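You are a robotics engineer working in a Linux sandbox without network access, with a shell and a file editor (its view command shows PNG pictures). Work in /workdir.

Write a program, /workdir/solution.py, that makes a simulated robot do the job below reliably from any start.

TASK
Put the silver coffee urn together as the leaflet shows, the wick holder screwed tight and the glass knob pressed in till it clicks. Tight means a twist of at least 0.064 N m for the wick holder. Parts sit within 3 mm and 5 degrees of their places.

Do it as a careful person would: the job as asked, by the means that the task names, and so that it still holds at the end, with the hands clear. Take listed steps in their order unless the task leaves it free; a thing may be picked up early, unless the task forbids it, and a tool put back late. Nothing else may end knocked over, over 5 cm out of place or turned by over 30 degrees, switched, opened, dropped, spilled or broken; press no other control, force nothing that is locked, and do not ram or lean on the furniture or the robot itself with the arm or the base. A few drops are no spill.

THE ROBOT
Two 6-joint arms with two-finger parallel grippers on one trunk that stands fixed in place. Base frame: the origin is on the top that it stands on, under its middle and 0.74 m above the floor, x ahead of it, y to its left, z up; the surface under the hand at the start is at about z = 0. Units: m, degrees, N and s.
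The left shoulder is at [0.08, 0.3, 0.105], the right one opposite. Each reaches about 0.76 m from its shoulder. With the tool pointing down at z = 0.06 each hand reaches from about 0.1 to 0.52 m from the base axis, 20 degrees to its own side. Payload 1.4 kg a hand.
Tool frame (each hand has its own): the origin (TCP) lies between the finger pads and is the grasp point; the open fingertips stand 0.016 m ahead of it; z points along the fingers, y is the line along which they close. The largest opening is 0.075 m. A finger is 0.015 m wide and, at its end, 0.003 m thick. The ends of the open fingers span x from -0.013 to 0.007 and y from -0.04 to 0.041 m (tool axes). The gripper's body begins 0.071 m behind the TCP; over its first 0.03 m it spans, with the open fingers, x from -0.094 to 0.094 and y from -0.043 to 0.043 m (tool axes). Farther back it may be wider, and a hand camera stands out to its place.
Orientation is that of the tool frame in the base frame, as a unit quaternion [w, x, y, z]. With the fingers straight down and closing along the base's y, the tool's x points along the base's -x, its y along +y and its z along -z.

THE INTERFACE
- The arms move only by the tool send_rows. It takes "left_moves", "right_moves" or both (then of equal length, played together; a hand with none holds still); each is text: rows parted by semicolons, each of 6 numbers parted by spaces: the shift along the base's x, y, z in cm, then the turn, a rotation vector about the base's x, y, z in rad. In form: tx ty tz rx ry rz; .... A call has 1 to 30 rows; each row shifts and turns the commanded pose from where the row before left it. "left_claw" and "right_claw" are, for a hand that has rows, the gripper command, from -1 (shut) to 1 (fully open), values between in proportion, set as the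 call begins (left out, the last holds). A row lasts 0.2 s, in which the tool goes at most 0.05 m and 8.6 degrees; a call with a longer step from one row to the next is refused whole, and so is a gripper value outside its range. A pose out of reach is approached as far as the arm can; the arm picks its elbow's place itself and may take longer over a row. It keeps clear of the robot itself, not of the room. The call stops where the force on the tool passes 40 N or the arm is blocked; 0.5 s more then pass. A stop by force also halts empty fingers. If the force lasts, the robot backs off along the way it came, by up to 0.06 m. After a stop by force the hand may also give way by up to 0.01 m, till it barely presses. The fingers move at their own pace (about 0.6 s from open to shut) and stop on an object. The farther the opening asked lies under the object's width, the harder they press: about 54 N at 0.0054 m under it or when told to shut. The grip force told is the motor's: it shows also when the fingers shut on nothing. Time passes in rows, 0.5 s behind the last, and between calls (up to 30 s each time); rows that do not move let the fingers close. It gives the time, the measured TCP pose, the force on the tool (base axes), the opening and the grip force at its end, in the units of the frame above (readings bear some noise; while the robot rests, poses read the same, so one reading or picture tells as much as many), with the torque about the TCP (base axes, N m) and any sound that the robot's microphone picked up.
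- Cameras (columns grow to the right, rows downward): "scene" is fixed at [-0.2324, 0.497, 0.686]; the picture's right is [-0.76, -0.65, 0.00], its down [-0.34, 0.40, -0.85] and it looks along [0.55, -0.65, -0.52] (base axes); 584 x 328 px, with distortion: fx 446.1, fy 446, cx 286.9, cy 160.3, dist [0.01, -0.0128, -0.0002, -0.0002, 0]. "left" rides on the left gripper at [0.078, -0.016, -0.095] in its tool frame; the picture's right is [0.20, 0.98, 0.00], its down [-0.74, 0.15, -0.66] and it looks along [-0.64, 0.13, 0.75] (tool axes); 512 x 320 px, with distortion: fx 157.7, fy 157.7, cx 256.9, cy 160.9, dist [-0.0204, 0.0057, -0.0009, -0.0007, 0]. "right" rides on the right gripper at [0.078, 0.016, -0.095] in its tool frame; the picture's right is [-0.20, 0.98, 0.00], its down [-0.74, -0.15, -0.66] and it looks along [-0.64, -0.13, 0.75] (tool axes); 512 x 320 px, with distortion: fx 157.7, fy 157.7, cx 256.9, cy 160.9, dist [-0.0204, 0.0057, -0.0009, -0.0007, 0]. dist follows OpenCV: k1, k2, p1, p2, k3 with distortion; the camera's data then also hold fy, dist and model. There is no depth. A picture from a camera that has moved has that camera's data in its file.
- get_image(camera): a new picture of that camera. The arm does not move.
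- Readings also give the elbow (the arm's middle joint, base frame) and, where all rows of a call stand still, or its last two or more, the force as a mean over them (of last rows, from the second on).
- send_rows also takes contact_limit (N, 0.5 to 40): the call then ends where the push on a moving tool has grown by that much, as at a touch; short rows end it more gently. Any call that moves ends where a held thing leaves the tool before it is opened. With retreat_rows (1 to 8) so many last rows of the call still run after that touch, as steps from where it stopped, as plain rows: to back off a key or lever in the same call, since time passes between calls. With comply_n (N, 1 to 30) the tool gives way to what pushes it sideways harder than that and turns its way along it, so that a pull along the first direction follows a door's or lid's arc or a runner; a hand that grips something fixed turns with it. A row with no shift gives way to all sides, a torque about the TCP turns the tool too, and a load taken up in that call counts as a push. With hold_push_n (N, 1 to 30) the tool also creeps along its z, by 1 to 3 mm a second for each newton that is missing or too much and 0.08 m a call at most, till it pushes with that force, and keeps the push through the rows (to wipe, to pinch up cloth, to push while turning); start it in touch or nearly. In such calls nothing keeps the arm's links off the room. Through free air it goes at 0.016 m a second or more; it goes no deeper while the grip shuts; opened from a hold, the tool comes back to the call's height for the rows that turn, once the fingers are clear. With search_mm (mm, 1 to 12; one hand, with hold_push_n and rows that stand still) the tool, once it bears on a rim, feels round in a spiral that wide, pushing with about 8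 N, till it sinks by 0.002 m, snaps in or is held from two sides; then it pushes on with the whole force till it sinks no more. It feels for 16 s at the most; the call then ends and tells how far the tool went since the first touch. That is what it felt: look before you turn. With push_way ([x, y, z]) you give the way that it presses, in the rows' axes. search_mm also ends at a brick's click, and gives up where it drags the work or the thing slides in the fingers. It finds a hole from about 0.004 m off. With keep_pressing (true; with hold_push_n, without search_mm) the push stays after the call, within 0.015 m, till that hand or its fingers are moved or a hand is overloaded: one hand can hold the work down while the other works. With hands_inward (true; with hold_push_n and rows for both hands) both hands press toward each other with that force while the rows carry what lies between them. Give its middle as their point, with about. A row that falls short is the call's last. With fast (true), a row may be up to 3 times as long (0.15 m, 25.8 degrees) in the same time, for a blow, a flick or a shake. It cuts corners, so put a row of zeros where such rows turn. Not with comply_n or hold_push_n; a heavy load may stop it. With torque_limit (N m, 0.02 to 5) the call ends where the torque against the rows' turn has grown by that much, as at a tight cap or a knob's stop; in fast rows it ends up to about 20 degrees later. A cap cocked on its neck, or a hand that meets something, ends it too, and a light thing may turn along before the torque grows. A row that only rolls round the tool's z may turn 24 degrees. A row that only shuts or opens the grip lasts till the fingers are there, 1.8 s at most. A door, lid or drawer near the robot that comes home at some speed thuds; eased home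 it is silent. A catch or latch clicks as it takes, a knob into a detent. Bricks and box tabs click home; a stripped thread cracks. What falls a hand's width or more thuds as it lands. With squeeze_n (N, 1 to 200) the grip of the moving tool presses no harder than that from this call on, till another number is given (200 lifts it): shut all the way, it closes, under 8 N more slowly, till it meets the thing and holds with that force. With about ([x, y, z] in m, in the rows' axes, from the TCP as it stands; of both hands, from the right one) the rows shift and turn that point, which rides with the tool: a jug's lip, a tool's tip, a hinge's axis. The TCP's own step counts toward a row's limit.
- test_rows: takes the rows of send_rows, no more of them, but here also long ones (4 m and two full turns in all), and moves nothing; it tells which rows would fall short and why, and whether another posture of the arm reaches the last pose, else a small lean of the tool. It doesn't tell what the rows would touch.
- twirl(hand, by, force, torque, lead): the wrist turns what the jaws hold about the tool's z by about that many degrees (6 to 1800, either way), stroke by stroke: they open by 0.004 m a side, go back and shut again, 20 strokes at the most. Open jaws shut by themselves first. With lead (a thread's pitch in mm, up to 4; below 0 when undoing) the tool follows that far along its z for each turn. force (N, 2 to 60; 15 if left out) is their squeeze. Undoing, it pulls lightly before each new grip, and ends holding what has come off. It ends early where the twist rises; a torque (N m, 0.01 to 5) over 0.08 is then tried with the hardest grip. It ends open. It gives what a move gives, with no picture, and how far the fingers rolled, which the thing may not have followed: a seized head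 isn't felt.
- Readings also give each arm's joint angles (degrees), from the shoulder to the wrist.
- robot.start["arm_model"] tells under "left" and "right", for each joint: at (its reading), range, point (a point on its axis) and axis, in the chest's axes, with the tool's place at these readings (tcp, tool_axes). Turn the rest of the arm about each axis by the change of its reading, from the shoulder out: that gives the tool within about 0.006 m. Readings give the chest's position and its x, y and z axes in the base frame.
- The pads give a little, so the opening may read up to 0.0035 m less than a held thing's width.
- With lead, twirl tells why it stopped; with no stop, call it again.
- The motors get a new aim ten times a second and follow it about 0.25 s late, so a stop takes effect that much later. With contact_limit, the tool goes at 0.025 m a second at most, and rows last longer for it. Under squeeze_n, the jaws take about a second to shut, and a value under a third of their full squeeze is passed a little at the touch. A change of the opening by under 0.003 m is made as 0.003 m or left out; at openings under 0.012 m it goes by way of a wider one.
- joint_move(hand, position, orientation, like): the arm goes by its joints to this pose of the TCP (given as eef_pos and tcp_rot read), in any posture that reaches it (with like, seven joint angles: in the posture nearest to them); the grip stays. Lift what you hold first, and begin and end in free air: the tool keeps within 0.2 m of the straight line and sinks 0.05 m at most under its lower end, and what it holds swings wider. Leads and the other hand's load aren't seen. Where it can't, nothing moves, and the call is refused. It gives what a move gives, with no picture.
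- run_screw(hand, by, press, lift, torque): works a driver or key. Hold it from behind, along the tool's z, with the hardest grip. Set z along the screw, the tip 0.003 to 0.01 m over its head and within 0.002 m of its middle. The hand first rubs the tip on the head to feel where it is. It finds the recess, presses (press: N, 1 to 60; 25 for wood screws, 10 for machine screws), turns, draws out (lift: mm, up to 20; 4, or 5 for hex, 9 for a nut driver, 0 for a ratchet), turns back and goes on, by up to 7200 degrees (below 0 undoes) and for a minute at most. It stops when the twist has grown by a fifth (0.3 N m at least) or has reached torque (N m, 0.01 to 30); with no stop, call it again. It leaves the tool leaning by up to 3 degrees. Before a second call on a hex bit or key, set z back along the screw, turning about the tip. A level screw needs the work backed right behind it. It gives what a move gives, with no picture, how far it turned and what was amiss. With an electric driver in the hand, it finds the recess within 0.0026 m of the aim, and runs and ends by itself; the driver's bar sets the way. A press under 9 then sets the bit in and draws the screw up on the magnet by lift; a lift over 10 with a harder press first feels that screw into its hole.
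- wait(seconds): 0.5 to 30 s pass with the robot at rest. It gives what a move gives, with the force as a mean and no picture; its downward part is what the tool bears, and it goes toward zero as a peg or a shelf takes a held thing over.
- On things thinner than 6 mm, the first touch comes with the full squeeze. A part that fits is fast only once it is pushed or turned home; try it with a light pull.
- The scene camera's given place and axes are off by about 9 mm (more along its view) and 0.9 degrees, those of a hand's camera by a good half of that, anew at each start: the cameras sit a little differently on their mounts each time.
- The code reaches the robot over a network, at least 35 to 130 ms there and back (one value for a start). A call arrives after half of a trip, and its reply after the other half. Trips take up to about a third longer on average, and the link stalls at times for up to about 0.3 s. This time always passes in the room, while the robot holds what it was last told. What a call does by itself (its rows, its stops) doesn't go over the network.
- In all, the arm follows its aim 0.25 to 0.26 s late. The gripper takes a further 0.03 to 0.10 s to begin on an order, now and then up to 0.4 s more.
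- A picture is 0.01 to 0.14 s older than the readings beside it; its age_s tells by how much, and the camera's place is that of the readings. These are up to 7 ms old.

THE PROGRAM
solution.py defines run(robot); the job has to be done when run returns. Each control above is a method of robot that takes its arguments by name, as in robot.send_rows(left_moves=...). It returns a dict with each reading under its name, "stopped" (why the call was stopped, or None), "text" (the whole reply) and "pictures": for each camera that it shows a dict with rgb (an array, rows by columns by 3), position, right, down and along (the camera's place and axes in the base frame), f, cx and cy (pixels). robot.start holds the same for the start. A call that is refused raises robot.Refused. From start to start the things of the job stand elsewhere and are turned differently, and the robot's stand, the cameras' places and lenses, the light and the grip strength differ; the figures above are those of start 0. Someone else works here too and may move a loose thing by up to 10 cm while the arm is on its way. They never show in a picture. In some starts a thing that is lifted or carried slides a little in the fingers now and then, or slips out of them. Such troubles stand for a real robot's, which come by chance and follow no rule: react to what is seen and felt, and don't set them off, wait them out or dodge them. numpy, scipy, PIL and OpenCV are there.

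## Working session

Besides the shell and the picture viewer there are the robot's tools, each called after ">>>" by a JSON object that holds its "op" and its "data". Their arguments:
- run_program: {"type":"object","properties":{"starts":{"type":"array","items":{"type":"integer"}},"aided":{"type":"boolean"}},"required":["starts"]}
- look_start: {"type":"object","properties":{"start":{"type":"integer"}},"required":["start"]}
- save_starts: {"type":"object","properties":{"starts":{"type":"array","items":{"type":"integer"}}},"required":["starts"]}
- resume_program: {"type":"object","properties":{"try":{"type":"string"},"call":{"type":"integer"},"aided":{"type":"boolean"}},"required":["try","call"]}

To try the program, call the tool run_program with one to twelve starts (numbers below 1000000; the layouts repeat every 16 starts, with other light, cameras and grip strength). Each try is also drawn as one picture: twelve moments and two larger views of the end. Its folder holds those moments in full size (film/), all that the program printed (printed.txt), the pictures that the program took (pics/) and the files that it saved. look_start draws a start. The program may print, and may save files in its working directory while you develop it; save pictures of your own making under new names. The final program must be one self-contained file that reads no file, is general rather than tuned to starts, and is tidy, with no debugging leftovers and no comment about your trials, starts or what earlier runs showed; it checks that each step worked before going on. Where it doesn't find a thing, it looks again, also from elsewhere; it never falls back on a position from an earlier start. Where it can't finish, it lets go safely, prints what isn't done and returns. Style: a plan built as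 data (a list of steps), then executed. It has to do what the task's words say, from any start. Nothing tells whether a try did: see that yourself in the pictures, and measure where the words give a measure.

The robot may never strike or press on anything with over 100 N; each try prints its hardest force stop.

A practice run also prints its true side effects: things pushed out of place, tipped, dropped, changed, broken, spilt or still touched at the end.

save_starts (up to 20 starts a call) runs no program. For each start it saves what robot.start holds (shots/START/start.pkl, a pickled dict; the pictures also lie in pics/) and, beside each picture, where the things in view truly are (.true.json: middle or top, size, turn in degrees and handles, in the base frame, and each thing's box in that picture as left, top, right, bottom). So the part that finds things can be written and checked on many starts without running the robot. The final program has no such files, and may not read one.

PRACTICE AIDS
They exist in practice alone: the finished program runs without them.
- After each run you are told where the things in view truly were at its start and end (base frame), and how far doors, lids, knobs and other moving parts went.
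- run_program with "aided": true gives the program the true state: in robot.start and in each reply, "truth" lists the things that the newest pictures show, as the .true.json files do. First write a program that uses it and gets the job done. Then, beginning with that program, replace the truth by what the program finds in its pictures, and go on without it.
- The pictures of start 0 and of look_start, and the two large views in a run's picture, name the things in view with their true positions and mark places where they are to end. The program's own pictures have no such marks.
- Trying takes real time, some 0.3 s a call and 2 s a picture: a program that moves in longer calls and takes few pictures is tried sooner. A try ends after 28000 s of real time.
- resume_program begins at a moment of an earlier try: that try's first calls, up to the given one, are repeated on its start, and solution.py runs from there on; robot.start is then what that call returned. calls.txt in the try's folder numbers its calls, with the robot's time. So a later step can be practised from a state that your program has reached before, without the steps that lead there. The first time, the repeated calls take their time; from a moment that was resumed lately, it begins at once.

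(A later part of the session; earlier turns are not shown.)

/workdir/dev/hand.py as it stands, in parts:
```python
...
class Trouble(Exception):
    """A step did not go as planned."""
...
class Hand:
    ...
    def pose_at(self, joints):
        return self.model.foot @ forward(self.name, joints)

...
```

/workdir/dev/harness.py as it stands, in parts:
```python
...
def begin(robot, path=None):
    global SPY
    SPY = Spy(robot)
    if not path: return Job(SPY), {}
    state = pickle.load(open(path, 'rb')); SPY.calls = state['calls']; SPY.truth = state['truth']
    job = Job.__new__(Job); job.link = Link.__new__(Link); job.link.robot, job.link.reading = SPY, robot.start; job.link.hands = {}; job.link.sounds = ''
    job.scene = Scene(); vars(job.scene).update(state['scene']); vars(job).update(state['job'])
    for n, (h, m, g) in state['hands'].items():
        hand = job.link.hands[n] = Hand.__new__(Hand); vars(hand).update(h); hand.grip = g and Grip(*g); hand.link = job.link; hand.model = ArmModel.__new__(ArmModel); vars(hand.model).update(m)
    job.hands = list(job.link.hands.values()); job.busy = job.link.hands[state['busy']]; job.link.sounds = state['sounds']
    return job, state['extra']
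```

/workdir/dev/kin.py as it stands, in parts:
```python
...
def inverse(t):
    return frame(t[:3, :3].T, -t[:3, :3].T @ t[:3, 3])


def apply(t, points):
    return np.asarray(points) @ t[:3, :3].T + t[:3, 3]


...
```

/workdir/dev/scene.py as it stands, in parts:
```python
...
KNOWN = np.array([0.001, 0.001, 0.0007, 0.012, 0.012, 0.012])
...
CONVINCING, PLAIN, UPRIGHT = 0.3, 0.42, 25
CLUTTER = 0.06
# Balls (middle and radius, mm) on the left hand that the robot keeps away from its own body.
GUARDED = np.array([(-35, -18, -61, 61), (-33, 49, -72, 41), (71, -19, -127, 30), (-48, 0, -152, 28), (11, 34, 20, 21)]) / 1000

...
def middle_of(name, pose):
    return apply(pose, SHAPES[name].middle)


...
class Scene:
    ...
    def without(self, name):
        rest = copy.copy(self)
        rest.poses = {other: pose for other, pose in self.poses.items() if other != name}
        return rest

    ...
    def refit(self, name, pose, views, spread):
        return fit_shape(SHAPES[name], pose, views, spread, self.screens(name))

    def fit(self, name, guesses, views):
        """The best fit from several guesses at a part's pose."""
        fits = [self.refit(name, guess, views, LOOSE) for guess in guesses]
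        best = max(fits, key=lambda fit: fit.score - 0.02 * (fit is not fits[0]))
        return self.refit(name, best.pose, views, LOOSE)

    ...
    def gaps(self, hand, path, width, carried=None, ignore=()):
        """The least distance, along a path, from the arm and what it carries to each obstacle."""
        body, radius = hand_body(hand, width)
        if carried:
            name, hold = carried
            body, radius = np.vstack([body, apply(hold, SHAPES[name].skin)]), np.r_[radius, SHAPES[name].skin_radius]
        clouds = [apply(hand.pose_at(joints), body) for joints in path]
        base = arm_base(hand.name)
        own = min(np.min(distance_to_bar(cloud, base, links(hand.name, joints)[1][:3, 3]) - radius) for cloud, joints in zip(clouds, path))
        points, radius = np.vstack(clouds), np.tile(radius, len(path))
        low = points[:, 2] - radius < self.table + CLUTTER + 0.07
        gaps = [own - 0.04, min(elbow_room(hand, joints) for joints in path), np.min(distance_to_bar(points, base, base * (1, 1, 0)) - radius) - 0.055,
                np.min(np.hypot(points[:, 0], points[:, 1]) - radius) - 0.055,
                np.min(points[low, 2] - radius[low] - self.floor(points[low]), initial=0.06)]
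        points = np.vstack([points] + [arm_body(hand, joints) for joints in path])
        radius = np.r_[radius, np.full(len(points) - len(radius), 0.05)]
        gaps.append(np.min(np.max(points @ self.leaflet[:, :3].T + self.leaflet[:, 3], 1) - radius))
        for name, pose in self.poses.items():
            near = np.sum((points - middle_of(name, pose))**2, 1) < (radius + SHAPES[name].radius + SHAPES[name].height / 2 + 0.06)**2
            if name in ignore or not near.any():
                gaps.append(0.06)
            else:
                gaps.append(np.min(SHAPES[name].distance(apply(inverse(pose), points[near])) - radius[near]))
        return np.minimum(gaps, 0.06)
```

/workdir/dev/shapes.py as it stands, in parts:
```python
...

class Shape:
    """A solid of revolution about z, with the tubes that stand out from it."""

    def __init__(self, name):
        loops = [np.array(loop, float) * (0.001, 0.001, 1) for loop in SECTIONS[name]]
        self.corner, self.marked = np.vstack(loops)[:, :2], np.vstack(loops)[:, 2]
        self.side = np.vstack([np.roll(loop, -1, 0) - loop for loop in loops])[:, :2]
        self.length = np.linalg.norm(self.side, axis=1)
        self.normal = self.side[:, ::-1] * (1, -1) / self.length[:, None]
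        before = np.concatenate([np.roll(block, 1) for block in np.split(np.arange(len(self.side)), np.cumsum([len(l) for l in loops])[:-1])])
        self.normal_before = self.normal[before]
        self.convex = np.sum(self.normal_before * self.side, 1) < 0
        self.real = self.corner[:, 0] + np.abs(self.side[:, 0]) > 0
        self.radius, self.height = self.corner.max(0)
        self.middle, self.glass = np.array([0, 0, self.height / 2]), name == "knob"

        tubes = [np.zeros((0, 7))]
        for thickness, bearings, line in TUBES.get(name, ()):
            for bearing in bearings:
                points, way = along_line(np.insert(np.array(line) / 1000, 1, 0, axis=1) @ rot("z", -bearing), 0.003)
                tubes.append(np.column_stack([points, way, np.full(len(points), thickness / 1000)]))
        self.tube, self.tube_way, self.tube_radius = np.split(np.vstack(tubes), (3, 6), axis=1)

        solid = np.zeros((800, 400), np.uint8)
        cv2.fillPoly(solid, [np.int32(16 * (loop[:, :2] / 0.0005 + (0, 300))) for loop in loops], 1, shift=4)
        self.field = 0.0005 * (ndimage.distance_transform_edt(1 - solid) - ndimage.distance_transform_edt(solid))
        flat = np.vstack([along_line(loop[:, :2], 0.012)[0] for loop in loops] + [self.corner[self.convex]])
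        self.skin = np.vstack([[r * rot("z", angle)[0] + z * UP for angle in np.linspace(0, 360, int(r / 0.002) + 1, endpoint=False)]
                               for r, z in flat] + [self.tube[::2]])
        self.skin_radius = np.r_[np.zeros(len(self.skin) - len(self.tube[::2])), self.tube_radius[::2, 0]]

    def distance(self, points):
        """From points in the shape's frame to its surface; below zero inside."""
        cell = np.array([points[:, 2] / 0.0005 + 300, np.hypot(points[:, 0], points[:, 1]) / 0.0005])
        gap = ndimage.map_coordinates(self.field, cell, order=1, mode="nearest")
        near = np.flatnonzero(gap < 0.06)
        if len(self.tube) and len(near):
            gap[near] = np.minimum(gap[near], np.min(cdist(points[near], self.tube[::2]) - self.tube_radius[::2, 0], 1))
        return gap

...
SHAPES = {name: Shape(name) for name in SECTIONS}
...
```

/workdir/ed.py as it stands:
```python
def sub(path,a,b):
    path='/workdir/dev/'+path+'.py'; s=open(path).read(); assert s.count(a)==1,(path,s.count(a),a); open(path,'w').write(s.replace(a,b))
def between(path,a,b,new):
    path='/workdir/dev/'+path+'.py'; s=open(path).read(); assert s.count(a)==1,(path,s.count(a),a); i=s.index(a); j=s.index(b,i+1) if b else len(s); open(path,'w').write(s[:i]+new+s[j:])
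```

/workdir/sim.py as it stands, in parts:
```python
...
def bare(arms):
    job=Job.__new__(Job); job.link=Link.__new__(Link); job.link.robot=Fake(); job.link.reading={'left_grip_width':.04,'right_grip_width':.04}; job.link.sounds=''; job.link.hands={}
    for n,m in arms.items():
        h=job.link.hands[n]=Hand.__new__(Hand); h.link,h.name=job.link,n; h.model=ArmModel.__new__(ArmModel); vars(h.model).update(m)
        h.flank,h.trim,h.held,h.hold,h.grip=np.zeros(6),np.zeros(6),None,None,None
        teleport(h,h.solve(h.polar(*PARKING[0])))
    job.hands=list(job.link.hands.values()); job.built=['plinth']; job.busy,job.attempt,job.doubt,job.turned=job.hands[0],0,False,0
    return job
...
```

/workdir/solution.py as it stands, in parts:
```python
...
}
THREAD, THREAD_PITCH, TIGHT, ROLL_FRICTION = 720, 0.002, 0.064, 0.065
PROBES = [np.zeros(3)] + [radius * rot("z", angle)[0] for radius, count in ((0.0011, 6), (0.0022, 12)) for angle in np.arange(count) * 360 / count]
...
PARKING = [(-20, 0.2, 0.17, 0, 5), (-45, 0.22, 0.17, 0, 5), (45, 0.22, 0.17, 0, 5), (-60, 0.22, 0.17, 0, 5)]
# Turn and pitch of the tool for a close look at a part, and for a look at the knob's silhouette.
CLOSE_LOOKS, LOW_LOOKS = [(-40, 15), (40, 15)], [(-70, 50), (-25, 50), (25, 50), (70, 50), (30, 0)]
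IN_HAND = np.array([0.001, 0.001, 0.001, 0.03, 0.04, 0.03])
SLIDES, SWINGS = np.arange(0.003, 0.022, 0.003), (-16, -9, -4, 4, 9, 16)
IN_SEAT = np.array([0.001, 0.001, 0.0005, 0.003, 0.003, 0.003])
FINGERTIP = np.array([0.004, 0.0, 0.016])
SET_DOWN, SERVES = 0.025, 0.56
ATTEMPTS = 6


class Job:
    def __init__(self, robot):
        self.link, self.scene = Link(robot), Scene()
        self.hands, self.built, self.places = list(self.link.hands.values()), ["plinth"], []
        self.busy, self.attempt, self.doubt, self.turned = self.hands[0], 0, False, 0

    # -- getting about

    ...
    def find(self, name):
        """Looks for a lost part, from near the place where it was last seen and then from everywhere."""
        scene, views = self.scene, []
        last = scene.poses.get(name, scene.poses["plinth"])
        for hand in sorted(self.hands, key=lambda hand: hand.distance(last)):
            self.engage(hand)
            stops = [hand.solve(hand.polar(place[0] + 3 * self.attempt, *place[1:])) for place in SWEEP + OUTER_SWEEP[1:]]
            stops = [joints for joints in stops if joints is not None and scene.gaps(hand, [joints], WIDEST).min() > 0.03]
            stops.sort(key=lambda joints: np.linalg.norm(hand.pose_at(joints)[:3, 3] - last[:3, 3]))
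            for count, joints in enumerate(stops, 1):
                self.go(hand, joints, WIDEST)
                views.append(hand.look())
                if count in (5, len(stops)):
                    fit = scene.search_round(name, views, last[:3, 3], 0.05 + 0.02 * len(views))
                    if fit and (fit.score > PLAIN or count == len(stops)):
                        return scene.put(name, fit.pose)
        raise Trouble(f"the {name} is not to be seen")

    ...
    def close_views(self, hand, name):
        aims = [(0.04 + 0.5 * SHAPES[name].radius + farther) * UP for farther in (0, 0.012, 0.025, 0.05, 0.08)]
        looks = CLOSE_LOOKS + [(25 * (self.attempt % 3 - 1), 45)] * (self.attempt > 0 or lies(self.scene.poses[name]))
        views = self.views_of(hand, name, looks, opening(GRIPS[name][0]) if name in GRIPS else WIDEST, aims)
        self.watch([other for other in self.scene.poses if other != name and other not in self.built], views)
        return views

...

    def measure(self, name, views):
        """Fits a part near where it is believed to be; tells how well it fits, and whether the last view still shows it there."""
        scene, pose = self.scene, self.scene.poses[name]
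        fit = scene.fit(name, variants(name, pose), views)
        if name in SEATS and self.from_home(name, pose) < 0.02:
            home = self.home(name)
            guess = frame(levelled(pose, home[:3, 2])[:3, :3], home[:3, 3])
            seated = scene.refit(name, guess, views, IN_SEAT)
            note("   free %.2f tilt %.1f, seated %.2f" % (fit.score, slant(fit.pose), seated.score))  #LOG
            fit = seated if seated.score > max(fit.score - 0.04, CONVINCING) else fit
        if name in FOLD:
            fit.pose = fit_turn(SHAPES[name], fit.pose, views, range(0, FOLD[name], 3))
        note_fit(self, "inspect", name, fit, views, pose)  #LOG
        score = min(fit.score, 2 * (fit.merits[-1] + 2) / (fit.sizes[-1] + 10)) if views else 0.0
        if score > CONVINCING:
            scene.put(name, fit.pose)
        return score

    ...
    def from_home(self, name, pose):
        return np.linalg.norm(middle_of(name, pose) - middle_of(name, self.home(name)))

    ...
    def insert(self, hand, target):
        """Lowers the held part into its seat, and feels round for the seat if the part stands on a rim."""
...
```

View /workdir/v/a.png

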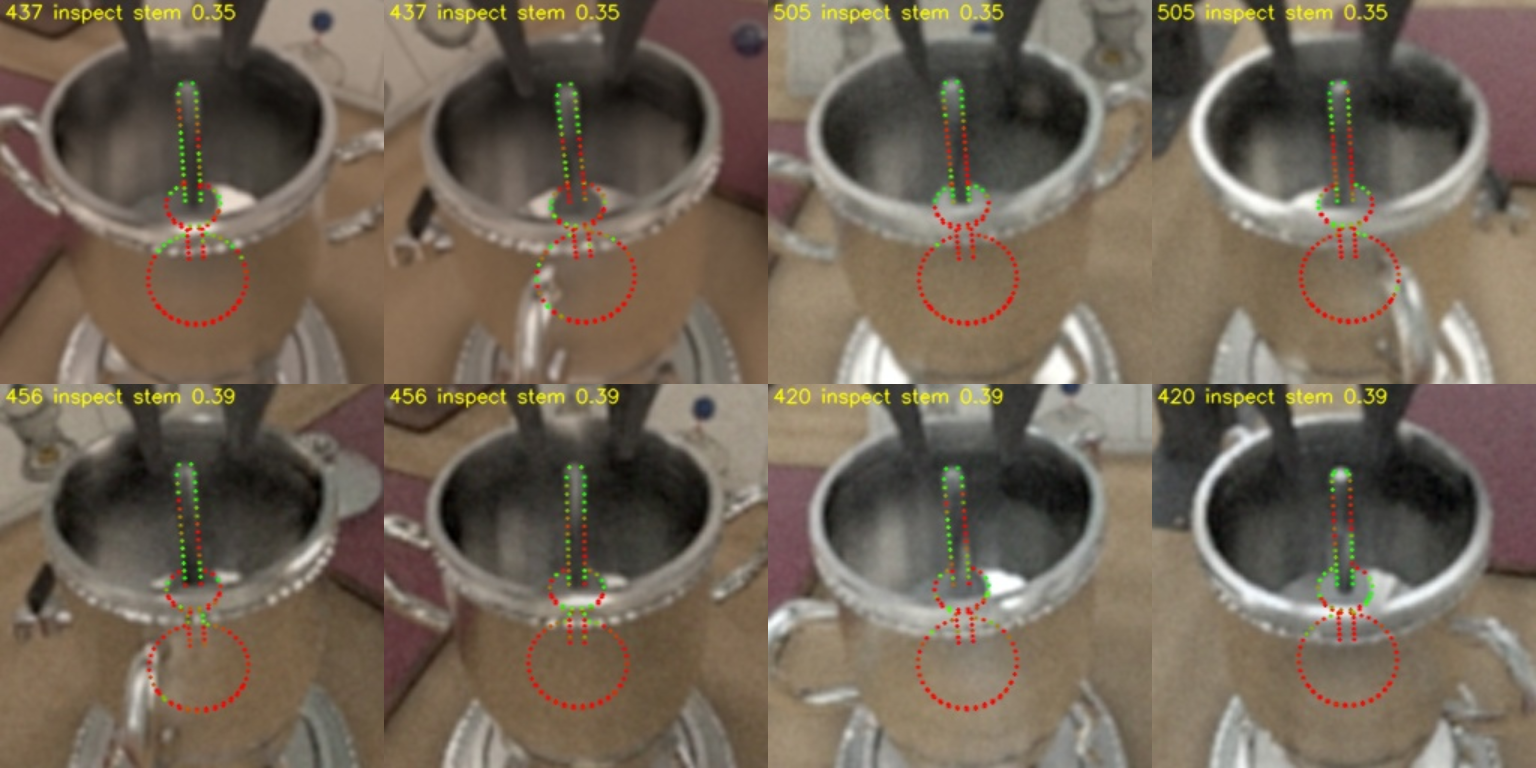

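```bash
cd /workdir; for f in runs/02[5-7]_*/log.txt runs/03*/log.txt; do grep -h -B1 'SEAT stem' $f | grep -o 'stem score [0-9.]* \[[0-9. ]*\]' | head -1; done | sort | cut -c12- | tr '\n' ';'; echo; cat dev/glass.py | head -40
```

```text
0.35 [34. 29.];0.35 [35. 30.];0.36 [35. 31.];0.38 [35. 35.];0.39 [33. 38.];0.39 [36. 35.];0.40 [35. 32.];0.40 [38. 32.];0.41 [37. 38.];0.42 [36. 38.];0.42 [46. 32.];0.43 [37. 41.];0.43 [40. 39.];0.43 [42. 37.];0.43 [44. 34.];0.44 [36. 44.];0.44 [37. 39.];0.45 [35. 44. 39.];0.45 [40. 42.];0.46 [41. 43.];0.47 [39. 47.];0.47 [45. 42.];0.48 [41. 42.];0.48 [41. 46.];0.49 [29. 44. 47.];0.49 [53. 38.];0.51 [34. 46. 47.];0.51 [38. 55.];0.51 [42. 50.];0.51 [44. 49.];0.52 [41. 54.];0.52 [49. 46.];0.53 [37. 53.];0.53 [48. 47.];0.53 [50. 46.];0.54 [43. 50.];0.54 [53. 47.];0.55 [54. 49.];0.57 [49. 49.];0.57 [53. 50.];0.58 [53. 49.];
from scan import *  #DEV

# ----------------------------------------------------------- the glass knob
SPOKES = np.array([rot("z", angle)[:2, 0] for angle in range(0, 360, 5)])
RADII = np.arange(0.004, 0.022, 0.00025)
KNOB = SHAPES["knob"]
KNOB_RESTS = [rot("z", bearing) @ rot("y", tilt) for tilt in KNOB.resting_tilts() for bearing in range(0, 360, 10 if tilt % 180 else 360)]
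KNOB_SKIN = np.vstack([np.insert(np.vstack([along_line(KNOB.corner[1:-1], 0.0007)[0], KNOB.corner]), 1, 0, axis=1) @ rot("z", angle)
                       for angle in range(0, 360, 4)]) - KNOB.middle


class Silhouette:
    """A view of the knob, unrolled about its middle: how well its outline would lie at each spoke and radius."""

    def __init__(self, view, eye, middle):
        sight = middle - eye[:3, 3]
        aside = unit(np.cross(sight, eye[:3, 1]))
        self.axes, self.distance = np.array([aside, np.cross(unit(sight), aside), unit(sight)]), np.linalg.norm(sight)
        pixels = view.pixels(apply(inverse(eye), middle + RADII[:, None] * (SPOKES @ self.axes[:2])[:, None])).astype(np.float32)
        rgb = cv2.remap(view.rgb.astype(np.float32), pixels, None, cv2.INTER_LINEAR)
        rgb = ndimage.gaussian_filter(rgb, (0.5, 1, 0), mode=("wrap", "nearest", "nearest"))
        hue = rgb / (rgb.sum(2, keepdims=True) + 30)
        glass, ground = np.median(hue[:, :16], (0, 1)), np.median(hue[:, 52:60], 1)[:, None]
        inside = np.clip(np.linalg.norm(hue - ground, axis=2) / np.maximum(np.linalg.norm(glass - ground, axis=2), 0.03) / 0.7, 0, 1)
        self.shown = view.sees(pixels, 0)[:, :56].all(1)
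        weight = np.clip(((glass - ground) @ (-1, 0, 1) - 0.04) / 0.06, 0, 1) * self.shown[:, None]
        merit = np.cumsum((2 * inside - 1) * weight, 1) / 10
        self.merit = np.maximum(merit - merit.max(1, keepdims=True) + weight, 0) / (self.shown.sum() + 3)

    def profile(self, axes):
        """The radius, along each spoke, of the outline of a knob with these axes."""
        x, y, depth = self.axes @ axes @ KNOB_SKIN.T
        radii = np.zeros(len(SPOKES))
        spoke = np.rint(np.arctan2(y, x) / (2 * np.pi) * len(SPOKES)).astype(int) % len(SPOKES)
        np.maximum.at(radii, spoke, np.hypot(x, y) / (1 + depth / self.distance))
        return radii

    def match(self, axes, reach):
        """The best score of an outline that may shift and shrink a little, and that shift."""
        steps = np.linspace(-reach, reach, 7 if reach < 0.002 else 15)
```

```bash
cd /workdir; for f in runs/031*/log.txt runs/030*/log.txt; do echo $f $(tail -1 $f | cut -d']' -f1) $(grep -c ' search ' $f) $(grep -o 'TROUBLE.*' $f | cut -c9-60 | sed 's/place //; s/the //g' | tr '\n' ';' | cut -c1-330); done; cat s3.py | head -50
```

```text
runs/031_start134/log.txt [2511 4573s 180 burner dropped on purpose;pot dropped on purpose;pot pot can't be made out;pot pot can't be made out;pot pot can't be made out;pot pot is not to be seen;pot pot is not to be seen;
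runs/031_start144/log.txt [1335 1180s 15 burner dropped on purpose;spreader dropped on purpose;knob dropped on purpose;
runs/031_start145/log.txt [1279 1046s 13 burner dropped on purpose;stand dropped on purpose;basket dropped on purpose;
runs/031_start146/log.txt [1160 991s 17 burner dropped on purpose;spreader dropped on purpose;lid dropped on purpose;
runs/031_start147/log.txt [1084 1231s 15 burner dropped on purpose;stand dropped on purpose;pot dropped on purpose;pot left arm has stopped: stopped in row 4;
runs/031_start149/log.txt [1073 1014s 13 burner dropped on purpose;stem dropped on purpose;basket dropped on purpose;
runs/031_start153/log.txt [1463 1453s 18 burner dropped on purpose;stem dropped on purpose;knob dropped on purpose;
runs/031_start155/log.txt [1256 1247s 18 burner dropped on purpose;burner plinth is not where it was;stand dropped on purpose;stem dropped on purpose;
runs/031_start158/log.txt [675 837s 23 burner dropped on purpose;burner plinth is not where it was;burner burner doesn't go into its seat;burner there is no way to take burner;burner there is no way to take burner;burner there is no way to take burner;
runs/031_start159/log.txt [2459 623s 14 burner burner is not where it was;burner dropped on purpose;stand dropped on purpose;stand left arm has no clear way;stand left arm has no clear way;stand left arm has no clear way;stand left arm has no clear way;stand left arm has no clear way;
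runs/030_start128/log.txt [906 897s 10
runs/030_start129/log.txt [1046 1090s 10 burner left arm has stopped: stopped in ro;
runs/030_start130/log.txt [977 1037s 10
runs/030_start131/log.txt [858 921s 11 spreader spreader is not where it was;
runs/030_start132/log.txt [821 824s 10
runs/030_start134/log.txt [385 453s 32 burner left arm has stopped: stopped in ro;burner burner is not where it was;burner burner is not where it was;burner burner is not where it was;burner there is no way to take burner;burner there is no way to take burner;
runs/030_start136/log.txt [811 874s 10
runs/030_start138/log.txt [782 864s 10
runs/030_start140/log.txt [1023 1063s 11 lid lid is not where it was;
runs/030_start141/log.txt [895 979s 10
"""plan the whole job offline, with teleporting arms"""
from sim import *
import glob
QUIET[0]=True
def go(job,hand,q,width=None):
    legs=route(job.scene,hand,q,max(width or 0,hand.width)); top=max([hand.pose_at(j)[2,3] for a,b in zip([hand.joints]+legs,legs) for j in hand.arc(a,b)])
    teleport(hand,q,width); job.legs.append((len(legs),top))
def steer(hand,goal): teleport(hand,hand.reach(goal))
Job.go=go; Hand.steer=steer; Hand.look=lambda h:None; Job.watch=lambda *a:None
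def take(job,hand,name,grasp):
    pose=job.scene.poses[name]; job.go(hand,hand.reach(approach(pose,grasp,HOVER)),opening(grasp.grip)); teleport(hand,hand.reach(approach(pose,grasp,0)),grasp.grip.span/1000)
    hand.grip=grasp.grip; hand.held,hand.hold=name,inverse(grasp_pose(grasp)); job.scene.poses.pop(name); job.back_off(hand)
def drop(job,hand,target):
    teleport(hand,hand.reach(target@inverse(hand.hold)),opening(hand.grip,.009)); job.scene.put(hand.held,target); hand.held=None; job.back_off(hand)
def settle(name,pose):
    t=slant(pose); tilts=np.array(SHAPES[name].resting_tilts()); r=tilts[np.abs(tilts-t).argmin()]
    if t<20: r=0
    b=np.degrees(np.arctan2(pose[1,2],pose[0,2])); ax=rot('z',b)@rot('y',r-t)@rot('z',-b)@pose[:3,:3]
    low=apply(pose,SHAPES[name].skin)[:,2].min()
    return SHAPES[name].laid(ax,np.r_[middle_of(name,pose)[:2],low])
def do(job,name,verbose=False):
    out=name[:4]; hand=None
    for k in range(6):
        looker=hand or min(job.hands_for(name),key=lambda h:h.distance(job.scene.poses[name])>SERVES); job.close_views(looker,name)
        if name=='knob':
            aims=[looker.model.mount[:3,3]+d*rot('y',-20)[:,2] for d in (.06,.07,.085,.1,.13,.16)]
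            st=stations(job.scene,looker,name,LOW_LOOKS,WIDEST,np.array(aims)); out+=str([int(1000*np.linalg.norm((looker.pose_at(q)@looker.model.mount)[:3,3]-middle_of(name,job.scene.poses[name]))) for q in st])
            for q in st: job.go(looker,q,WIDEST)
        hand,grasp,direct=job.choose(name,slant(job.scene.poses[name])<UPRIGHT)
        if hand is not looker: out+=' swap'; continue
        take(job,hand,name,grasp); out+=' %s%d'%(hand.name[0],grasp.pitch)+('' if grasp.grip is GRIPS[name][0] else 's')
        if direct:
            target=job.carry(hand,job.seat_targets(name),SEATS[name].hover/1000); out+='(%d,%d)'%(job.legs[-1][0],job.legs[-1][1]*1000)
            drop(job,hand,target); job.built.append(name); job.close_views(hand,name); return out
        target=job.carry(hand,spot_targets(hand,name,hand.hold,job.spots_for(hand,name),180),SET_DOWN); out+='>%d'%slant(target); drop(job,hand,target); job.scene.put(name,settle(name,target))
    return out+' STUCK'
if __name__=='__main__':
  runs=sorted(glob.glob('runs/019_*')+glob.glob('runs/021_*'))
  for run in runs[int(sys.argv[1])::2]:
    job,S=surveyed(run); job.legs=[]; t=time.time(); Fake.tests=0; out=[]
    for a,name in PLAN:
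        try:
            if a=='place': out.append(do(job,name))
            if a=='press':
                hand=job.busy; top=apply(job.goal(name),SHAPES[name].height*UP)
                options=[((p/20)**2,frame(tool_axes(hand.bearing(top),p),top)@frame(None,-FINGERTIP)) for p in range(10,60,5)]
                out.append('press %d'%(180-slant(cheapest(options,lambda tool:strain(job.scene,hand,lifted(tool,SET_DOWN),tool,0.0,[name]))[1])))
        except Trouble as e: out.append('!!'+str(e)); break
    print(run[-2:],'%.0fs'%(time.time()-t),Fake.tests,'vias',sum(l[0]-1 for l in job.legs),' | '.join(out),flush=True)
```

```bash
cd /workdir; ls /tmp/stock_* | tr '\n' ' ' | sed 's/.tmp.stock_//g' | cut -c1-900; echo; (timeout 560 python3 s3.py 0 > /tmp/b0.txt 2>&1 & timeout 560 python3 s3.py 1 > /tmp/b1.txt 2>&1; wait); cat /tmp/b0.txt /tmp/b1.txt | cut -c1-260
```

```text
019_start32.pkl 019_start37.pkl 019_start38.pkl 019_start41.pkl 021_start42.pkl 021_start43.pkl 021_start44.pkl 021_start45.pkl 021_start46.pkl 021_start47.pkl 021_start48.pkl 021_start49.pkl 021_start50.pkl 021_start52.pkl 021_start55.pkl 021_start56.pkl 025_start80.pkl 025_start83.pkl 025_start85.pkl 025_start86.pkl 025_start89.pkl 025_start90.pkl 025_start92.pkl 025_start93.pkl 027_start112.pkl 027_start113.pkl 027_start114.pkl 027_start116.pkl 027_start117.pkl 027_start119.pkl 027_start124.pkl 030_start128.pkl 030_start129.pkl 030_start130.pkl 030_start131.pkl 030_start132.pkl 030_start134.pkl 030_start136.pkl 030_start138.pkl 030_start140.pkl 030_start141.pkl 

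Traceback (most recent call last):
  File "/workdir/s3.py", line 43, in <module>
    if a=='place': out.append(do(job,name))
                              ~~^^^^^^^^^^
  File "/workdir/s3.py", line 33, in do
    target=job.carry(hand,job.seat_targets(name),SEATS[name].hover/1000); out+='(%d,%d)'%(job.legs[-1][0],job.legs[-1][1]*1000)
  File "/workdir/dev/job.py", line 360, in carry
    hand.glide(over)
    ~~~~~~~~~~^^^^^^
  File "/workdir/dev/hand.py", line 187, in glide
    self.send(way[:-1] + list(aim + TREMOR))
    ~~~~~~~~~^^^^^^^^^^^^^^^^^^^^^^^^^^^^^^^
  File "/workdir/dev/hand.py", line 164, in send
    reply = self.link.send(**rows, **options)
  File "/workdir/dev/hand.py", line 28, in send
    self.reading = self.listen(self.robot.send_rows(**order))
                               ^^^^^^^^^^^^^^^^^^^^
AttributeError: 'Fake' object has no attribute 'send_rows'. Did you mean: 'test_rows'?
Traceback (most recent call last):
  File "/workdir/s3.py", line 43, in <module>
    if a=='place': out.append(do(job,name))
                              ~~^^^^^^^^^^
  File "/workdir/s3.py", line 33, in do
    target=job.carry(hand,job.seat_targets(name),SEATS[name].hover/1000); out+='(%d,%d)'%(job.legs[-1][0],job.legs[-1][1]*1000)
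  File "/workdir/dev/job.py", line 360, in carry
    hand.glide(over)
    ~~~~~~~~~~^^^^^^
  File "/workdir/dev/hand.py", line 187, in glide
    self.send(way[:-1] + list(aim + TREMOR))
    ~~~~~~~~~^^^^^^^^^^^^^^^^^^^^^^^^^^^^^^^
  File "/workdir/dev/hand.py", line 164, in send
    reply = self.link.send(**rows, **options)
  File "/workdir/dev/hand.py", line 28, in send
    self.reading = self.listen(self.robot.send_rows(**order))
                               ^^^^^^^^^^^^^^^^^^^^
AttributeError: 'Fake' object has no attribute 'send_rows'. Did you mean: 'test_rows'?
```

```bash
cd /workdir; sed -i 's/^Job.go=go; /Job.go=go; Hand.glide=steer; /' s3.py; (timeout 560 python3 s3.py 0 > /tmp/b0.txt 2>&1 & timeout 560 python3 s3.py 1 > /tmp/b1.txt 2>&1; wait); cat /tmp/b0.txt /tmp/b1.txt | cut -c1-260 | head -20
```

```text
32 45s 427 vias 16 burn r0(1,57) | wick r0(1,74) | stan r10(2,190) | pot r20(2,169) | stem r35(2,257) | bask r20(2,207) | spre r15(2,198) | lid r25(2,226) | knob[137, 63, 63, 63, 63] r25(2,221) | press 25
38 41s 361 vias 15 burn l0(1,55) | wick l0(1,69) | stan l10(2,198) | pot l20(2,165) | stem r35(2,260) | bask r25(2,207) | spre r25(1,193) | lid r25(2,211) | knob[167, 134, 103, 103, 88] r30(2,216) | press 30
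42 38s 326 vias 15 burn r0(1,52) | wick r0(1,71) | stan r10(2,186) | pot r20(1,167) | stem r35(1,253) | bask r25(2,204) | spre r20(2,195) | lid r25(2,228) | knob[88, 86, 86, 63, 137] r25(2,218) | press 30
44 46s 418 vias 15 burn l0(1,56) | wick l0(1,73) | stan l10(2,187) | pot l20(2,168) | stem r35(2,255) | bask r20(2,206) | spre r20(2,197) | lid r25(2,214) | knob[168, 167, 137, 137, 167] r-15>0[63, 63, 63, 63, 137] r25(2,226) | press 30
46 36s 282 vias 13 burn l0(1,65) | wick l0(1,74) | stan l10(2,135) | pot l20(2,171) | stem r30(1,268) | bask r25(2,212) | spre r20(2,198) | lid r25(2,216) | knob[71, 86, 63, 63, 137] r25(2,229) | press 30
48 37s 401 vias 12 burn r0(1,57) | wick r0(1,73) | stan r10(2,202) | pot r20(2,175) | stem r35(2,258) | bask r20(2,207) | spre r15(2,198) | lid r25(2,219) | knob[107, 63, 63, 63, 63] r25(2,221) | press 25
50 41s 409 vias 16 burn l0(1,57) | wick l0(1,75) | stan l10(2,155) | pot l20(2,168) | stem r35(2,256) | bask r20(2,206) | spre r20(2,196) | lid r20(2,215) | knob[63, 64, 63, 63, 107] r20(2,220) | press 25
55 42s 353 vias 19 burn l0(1,75) | wick l0(1,72) | stan l10(2,200) | pot l20(2,167) | stem r35(2,262) | bask r25(2,205) | spre r25(1,196) | lid r25(2,213) | knob[137, 63, 63, 103, 71] r30(1,218) | press 30
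37 43s 375 vias 17 burn l0(1,74) | wick l0(1,72) | stan l10(2,130) | pot l20(2,167) | stem r35(2,254) | bask r25(2,206) | spre r20(2,205) | lid r25(2,213) | knob[107, 63, 63, 63, 73] r25(2,226) | press 30
41 44s 427 vias 15 burn l0(1,56) | wick l0(1,72) | stan l10(2,178) | pot l20(2,167) | stem r35(2,256) | bask r25(2,205) | spre r20(2,202) | lid r25(2,214) | knob[73, 74, 63, 63, 137] r25(1,219) | press 25
43 43s 444 vias 15 burn l0(1,63) | wick l0(1,75) | stan l10(2,151) | pot l20(2,170) | stem r35(2,257) | bask r20(2,216) | spre r15(2,200) | lid r20(2,217) | knob[63, 63, 63, 63, 137] r20(2,228) | press 25
45 46s 372 vias 17 burn l0(1,70) | wick l0(1,73) | stan l10(2,202) | pot l20(2,169) | stem r35(1,256) | bask r25(2,210) | spre r-10>0 r25(2,197) | lid r25(2,225) | knob[137, 88, 63, 103, 71] r25(1,221) | press 30
47 40s 317 vias 14 burn l0(1,56) | wick l-5(1,71) | stan l10(2,200) | pot l20(2,167) | stem r35(2,254) | bask r25(2,205) | spre r20(1,197) | lid r25(2,213) | knob[103, 103, 132, 63, 167] r25(2,224) | press 30
49 43s 444 vias 16 burn l0(1,64) | wick l0(1,72) | stan l10(2,205) | pot l20(2,168) | stem r35(2,259) | bask r25(2,205) | spre r25(1,195) | lid r25(2,215) | knob[63, 90, 73, 88, 107] r30(1,219) | press 30
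52 42s 360 vias 17 burn l0(1,58) | wick l0(1,72) | stan l10(2,144) | pot l20(2,168) | stem r35(2,255) | bask r25(2,206) | spre r25(1,195) | lid r25(2,214) | knob[63, 63, 63, 63, 137] r25(2,223) | press 30
56 36s 351 vias 10 burn l0(1,55) | wick l0(1,73) | stan l10(2,133) | pot l20(2,169) | stem r30(1,257) | bask r20(2,207) | spre r20(2,197) | lid r25(2,215) | knob[63, 63, 63, 63, 137] r25(2,228) | press 25
```

```bash
cd /workdir; cat > /tmp/e.py <<'E'
import sys; sys.path.insert(0,'/workdir')
from ed import *
sub('shapes','''class Shape:
''','''def distance_field(solid):
    return 0.0005 * (ndimage.distance_transform_edt(1 - solid) - ndimage.distance_transform_edt(solid))


class Shape:
''')
sub('shapes','''        self.field = 0.0005 * (ndimage.distance_transform_edt(1 - solid) - ndimage.distance_transform_edt(solid))
''','''        bulk = solid.copy()
        bulk[:299:-1, ::-1] = np.maximum.accumulate(np.maximum.accumulate(solid[:299:-1, ::-1], 0), 1)
        self.field, self.bulk = distance_field(solid), distance_field(bulk)
''')
sub('shapes','''    def distance(self, points):
        """From points in the shape's frame to its surface; below zero inside."""''','''    def distance(self, points, filled=False):
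        """From points in the shape's frame to its surface, or to that of the solid with its hollows filled; below zero inside."""''')
sub('shapes','map_coordinates(self.field, cell','map_coordinates(self.bulk if filled else self.field, cell')
sub('scene','''        """The least distance, along a path, from the arm and what it carries to each obstacle."""''','''        """The least distance, along a path, from the arm and what it carries to each obstacle. A hollow part counts as
        filled, unless the fingers are at work in it."""''')
sub('scene','''        clouds = [apply(hand.pose_at(joints), body) for joints in path]
''','''        tools = np.array([hand.pose_at(joints) for joints in path])
        clouds = [apply(tool, body) for tool in tools]
''')
sub('scene','''            near = np.sum((points - middle_of(name, pose))**2, 1) < (radius + SHAPES[name].radius + SHAPES[name].height / 2 + 0.06)**2
''','''            shape, to_part = SHAPES[name], inverse(pose)
            near = np.sum((points - middle_of(name, pose))**2, 1) < (radius + shape.radius + shape.height / 2 + 0.06)**2
''')
sub('scene','''                gaps.append(np.min(SHAPES[name].distance(apply(inverse(pose), points[near])) - radius[near]))''','''                filled = shape.distance(apply(to_part, tools[:, :3, 3]), True).min() > 0.012
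                gaps.append(np.min(shape.distance(apply(to_part, points[near]), filled) - radius[near]))''')
sub('job','''THREAD, THREAD_PITCH''','''# Parts that cover one with much the same rim, so that an empty seat may look like a filled one.
COVERS = {"spreader": "basket", "lid": "spreader"}
THREAD, THREAD_PITCH''')
sub('job','''# Turn and pitch of the tool for a close look at a part, and for a look at the knob's silhouette.
CLOSE_LOOKS, LOW_LOOKS = [(-40, 15), (40, 15)], [(-70, 50), (-25, 50), (25, 50), (70, 50), (30, 0)]
''','''# Turn and pitch of the tool for a close look at a part, for one more at each attempt, and for the knob's silhouettes.
CLOSE_LOOKS = [(-40, 15), (40, 15)]
FURTHER_LOOKS = [(-25, 45), (0, 45), (0, -25), (25, 45), (25, -25), (-25, 45)]
LOW_LOOKS = [(-70, 50), (-25, 50), (25, 50), (70, 50), (30, 0)]
''')
sub('job','''ATTEMPTS = 6
''','''ATTEMPTS, SEARCHES = len(FURTHER_LOOKS), 5
''')
sub('job','''[(25 * (self.attempt % 3 - 1), 45)] * (self''','''[FURTHER_LOOKS[self.attempt]] * (self''')
sub('job','''        score = min(fit.score, 2 * (fit.merits[-1] + 2) / (fit.sizes[-1] + 10)) if views else 0.0
''','''        if not views or self.is_bare(name, fit, views):
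            return 0.0
        score = min(fit.score, 2 * (fit.merits[-1] + 2) / (fit.sizes[-1] + 10))
''')
sub('job','''    def measure(self, name, views):
''','''    def is_bare(self, name, fit, views):
        """Whether a fit in the part's seat only shows the part that it should cover."""
        under = COVERS.get(name)
        if under not in self.built or self.from_home(name, fit.pose) > 0.009:
            return False
        return self.scene.without(name).refit(under, self.scene.poses[under], views, KNOWN).score > fit.score - 0.08

    def measure(self, name, views):
''')
sub('job','''        self.busy, self.attempt, self.doubt, self.turned = self.hands[0], 0, False, 0
''','''        self.busy, self.attempt, self.doubt, self.turned = self.hands[0], 0, False, 0
        self.searches = dict.fromkeys(SHAPES, 0)
''')
sub('job','''        last = scene.poses.get(name, scene.poses["plinth"])
''','''        last = scene.poses.get(name, scene.poses["plinth"])
        self.searches[name] += 1
        if self.searches[name] > SEARCHES:
            raise Trouble(f"the {name} is lost")
''')
E
python3 /tmp/e.py; sed -i "s/job.busy,job.attempt,job.doubt,job.turned=job.hands\[0\],0,False,0/&; job.searches=dict.fromkeys(SHAPES,0)/" sim.py; sed -i "s/    job.scene = Scene(); vars/    job.searches = dict.fromkeys(SHAPES, 0); job.scene = Scene(); vars/" dev/harness.py
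(timeout 560 python3 s3.py 0 > /tmp/c0.txt 2>&1 & timeout 560 python3 s3.py 1 > /tmp/c1.txt 2>&1; wait); cat /tmp/c0.txt /tmp/c1.txt | cut -c1-260 | head -20
```

```text
32 46s 408 vias 16 burn r0(1,57) | wick r0(1,74) | stan r10(2,190) | pot r20(2,169) | stem r35(2,257) | bask r20(2,207) | spre r35(2,195) | lid r25(2,226) | knob[137, 63, 63, 63, 63] r25(2,221) | press 25
38 45s 389 vias 16 burn l0(1,55) | wick l0(1,69) | stan l10(2,198) | pot l20(2,165) | stem r35(2,260) | bask r25(2,207) | spre r35(2,191) | lid r25(2,211) | knob[167, 134, 103, 103, 88] r30(2,216) | press 30
42 40s 308 vias 15 burn r0(1,52) | wick r-5(1,71) | stan r10(2,186) | pot r20(1,167) | stem r35(1,253) | bask r25(2,204) | spre r35(2,193) | lid r25(2,228) | knob[88, 86, 86, 63, 137] r25(2,218) | press 30
44 49s 446 vias 14 burn l0(1,56) | wick l0(1,73) | stan l10(2,187) | pot l20(2,168) | stem r35(2,255) | bask r20(2,206) | spre r35(2,198) | lid r25(2,214) | knob[168, 167, 137, 137, 167] r-15>0[63, 63, 63, 63, 137] r25(2,226) | press 30
46 38s 300 vias 13 burn l0(1,65) | wick l0(1,74) | stan l10(2,135) | pot l20(2,171) | stem r30(1,268) | bask r25(2,212) | spre r35(2,202) | lid r25(2,216) | knob[71, 86, 63, 63, 137] r25(2,229) | press 30
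48 37s 388 vias 12 burn r0(1,57) | wick r0(1,73) | stan r10(2,202) | pot r20(2,175) | stem r35(2,258) | bask r20(2,207) | spre r35(2,195) | lid r25(2,219) | knob[107, 63, 63, 63, 63] r25(2,221) | press 25
50 45s 425 vias 16 burn l0(1,57) | wick l0(1,75) | stan l10(2,155) | pot l20(2,168) | stem r35(2,256) | bask r20(2,206) | spre r35(2,195) | lid r20(2,215) | knob[63, 64, 63, 63, 107] r20(2,220) | press 25
55 46s 375 vias 19 burn l0(1,75) | wick l-5(1,72) | stan l10(2,200) | pot l20(2,167) | stem r35(2,262) | bask r25(2,205) | spre r35(2,197) | lid r25(2,213) | knob[137, 63, 63, 103, 71] r30(1,218) | press 30
37 44s 407 vias 17 burn l0(1,74) | wick l-5(1,72) | stan l10(2,130) | pot l20(2,167) | stem r35(2,254) | bask r25(2,206) | spre r35(2,194) | lid r25(2,213) | knob[107, 63, 63, 63, 73] r25(2,226) | press 30
41 47s 445 vias 15 burn l0(1,56) | wick l0(1,72) | stan l10(2,178) | pot l20(2,167) | stem r35(2,256) | bask r25(2,205) | spre r35(2,195) | lid r25(2,214) | knob[73, 74, 63, 63, 137] r25(1,219) | press 25
43 47s 485 vias 15 burn l0(1,63) | wick l0(1,75) | stan l10(2,151) | pot l20(2,170) | stem r35(2,257) | bask r20(2,216) | spre r35(2,202) | lid r20(2,217) | knob[63, 63, 63, 63, 137] r20(2,228) | press 25
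45 50s 391 vias 17 burn l0(1,70) | wick l-5(1,73) | stan l10(2,202) | pot l20(2,169) | stem r35(1,256) | bask r25(2,210) | spre r-10>0 r35(2,195) | lid r25(2,225) | knob[137, 88, 63, 103, 71] r25(1,221) | press 30
47 42s 354 vias 14 burn l0(1,56) | wick l-5(1,71) | stan l10(2,200) | pot l20(2,167) | stem r35(2,254) | bask r25(2,205) | spre r35(2,194) | lid r25(2,213) | knob[103, 103, 132, 63, 167] r25(2,224) | press 30
49 45s 446 vias 17 burn l0(1,64) | wick l-5(1,72) | stan l10(2,205) | pot l20(2,168) | stem r35(2,259) | bask r25(2,205) | spre r35(2,194) | lid r25(2,215) | knob[63, 90, 73, 88, 107] r30(1,219) | press 30
52 45s 372 vias 17 burn l0(1,58) | wick l0(1,72) | stan l10(2,144) | pot l20(2,168) | stem r35(2,255) | bask r25(2,206) | spre r35(2,200) | lid r25(2,214) | knob[63, 63, 63, 63, 137] r25(2,223) | press 30
56 36s 347 vias 10 burn l0(1,55) | wick l0(1,73) | stan l10(2,133) | pot l20(2,169) | stem r30(1,257) | bask r20(2,207) | spre r35(2,195) | lid r25(2,215) | knob[63, 63, 63, 63, 137] r25(2,228) | press 25
```

```bash
cd /workdir; cat > /tmp/e.py <<'E'
import sys; sys.path.insert(0,'/workdir')
from ed import *
sub('job','''FINGERTIP = np.array([0.004, 0.0, 0.016])
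''','')
sub('scene','''CLUTTER = 0.06
''','''CLUTTER = 0.06
FINGERTIP = np.array([0.004, 0.0, 0.016])
''')
sub('scene','''        tools = np.array([hand.pose_at(joints) for joints in path])
        clouds = [apply(tool, body) for tool in tools]
''','''        tools = [hand.pose_at(joints) for joints in path]
        clouds, tips = [apply(tool, body) for tool in tools], np.array([apply(tool, FINGERTIP) for tool in tools])
''')
sub('scene','''shape.distance(apply(to_part, tools[:, :3, 3]), True).min() > 0.012''','''shape.distance(apply(to_part, tips), True).min() > 0.004''')
E
python3 /tmp/e.py
(timeout 560 python3 s3.py 0 > /tmp/c0.txt 2>&1 & timeout 560 python3 s3.py 1 > /tmp/c1.txt 2>&1; wait); diff <(cat /tmp/b0.txt /tmp/b1.txt | cut -d' ' -f1,4-) <(cat /tmp/c0.txt /tmp/c1.txt | cut -d' ' -f1,4-) | cut -c1-260 | head -30
```

```text
3c3
< 42 vias 15 burn r0(1,52) | wick r0(1,71) | stan r10(2,186) | pot r20(1,167) | stem r35(1,253) | bask r25(2,204) | spre r20(2,195) | lid r25(2,228) | knob[88, 86, 86, 63, 137] r25(2,218) | press 30
---
> 42 vias 15 burn r0(1,52) | wick r-5(1,71) | stan r10(2,186) | pot r20(1,167) | stem r35(1,253) | bask r25(2,204) | spre r20(2,195) | lid r25(2,228) | knob[88, 86, 86, 63, 137] r25(2,218) | press 30
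8,9c8,9
< 55 vias 19 burn l0(1,75) | wick l0(1,72) | stan l10(2,200) | pot l20(2,167) | stem r35(2,262) | bask r25(2,205) | spre r25(1,196) | lid r25(2,213) | knob[137, 63, 63, 103, 71] r30(1,218) | press 30
< 37 vias 17 burn l0(1,74) | wick l0(1,72) | stan l10(2,130) | pot l20(2,167) | stem r35(2,254) | bask r25(2,206) | spre r20(2,205) | lid r25(2,213) | knob[107, 63, 63, 63, 73] r25(2,226) | press 30
---
> 55 vias 18 burn l0(1,75) | wick l-5(1,72) | stan l10(2,200) | pot l20(2,167) | stem r35(2,262) | bask r25(2,205) | spre r25(1,196) | lid r25(2,213) | knob[137, 63, 63, 103, 71] r30(1,218) | press 30
> 37 vias 16 burn l0(1,74) | wick l-5(1,72) | stan l10(2,130) | pot l20(2,167) | stem r35(2,254) | bask r25(2,206) | spre r20(2,205) | lid r25(2,213) | knob[107, 63, 63, 63, 73] r25(2,226) | press 30
12c12
< 45 vias 17 burn l0(1,70) | wick l0(1,73) | stan l10(2,202) | pot l20(2,169) | stem r35(1,256) | bask r25(2,210) | spre r-10>0 r25(2,197) | lid r25(2,225) | knob[137, 88, 63, 103, 71] r25(1,221) | press 30
---
> 45 vias 17 burn l0(1,70) | wick l-5(1,73) | stan l10(2,202) | pot l20(2,169) | stem r35(1,256) | bask r25(2,210) | spre r-10>0 r25(2,197) | lid r25(2,225) | knob[137, 88, 63, 103, 71] r25(1,221) | press 30
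14c14
< 49 vias 16 burn l0(1,64) | wick l0(1,72) | stan l10(2,205) | pot l20(2,168) | stem r35(2,259) | bask r25(2,205) | spre r25(1,195) | lid r25(2,215) | knob[63, 90, 73, 88, 107] r30(1,219) | press 30
---
> 49 vias 16 burn l0(1,64) | wick l-5(1,72) | stan l10(2,205) | pot l20(2,168) | stem r35(2,259) | bask r25(2,205) | spre r25(1,195) | lid r25(2,215) | knob[63, 90, 73, 88, 107] r30(1,219) | press 30
```

```bash
cd /workdir; grep -n -e TROUBLE -e CHECKPOINT -e placing runs/031_start158/log.txt | cut -c1-170 | head; grep -l 'plinth is not where' runs/*/log.txt | head
```

```text
21:[80 80s] CHECKPOINT survey table
27:[119 146s] TROUBLE place burner dropped on purpose
29:[120 146s] CHECKPOINT trouble
36:[163 182s] placing burner 2.9 tilt 0 [260.7 100.4 6. ] [-41. 16.3 108.8 56.5 -1.1 21. ]
39:[167 188s] TROUBLE place burner the plinth is not where it was
41:[168 188s] CHECKPOINT trouble
42:[169 188s] placing burner 7.4 tilt 7 [273.2 340.1 9.4] [ 10.8 -3.4 129.1 49.8 0. -0.1]
55:[271 280s] placing burner 2.99 tilt 0 [291.4 47.4 6.1] [-44.7 27.7 92.5 60.4 -0.4 19.6]
159:[441 707s] TROUBLE place burner the burner doesn't go into its seat
161:[442 707s] CHECKPOINT trouble
runs/031_start155/log.txt
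runs/031_start158/log.txt
```

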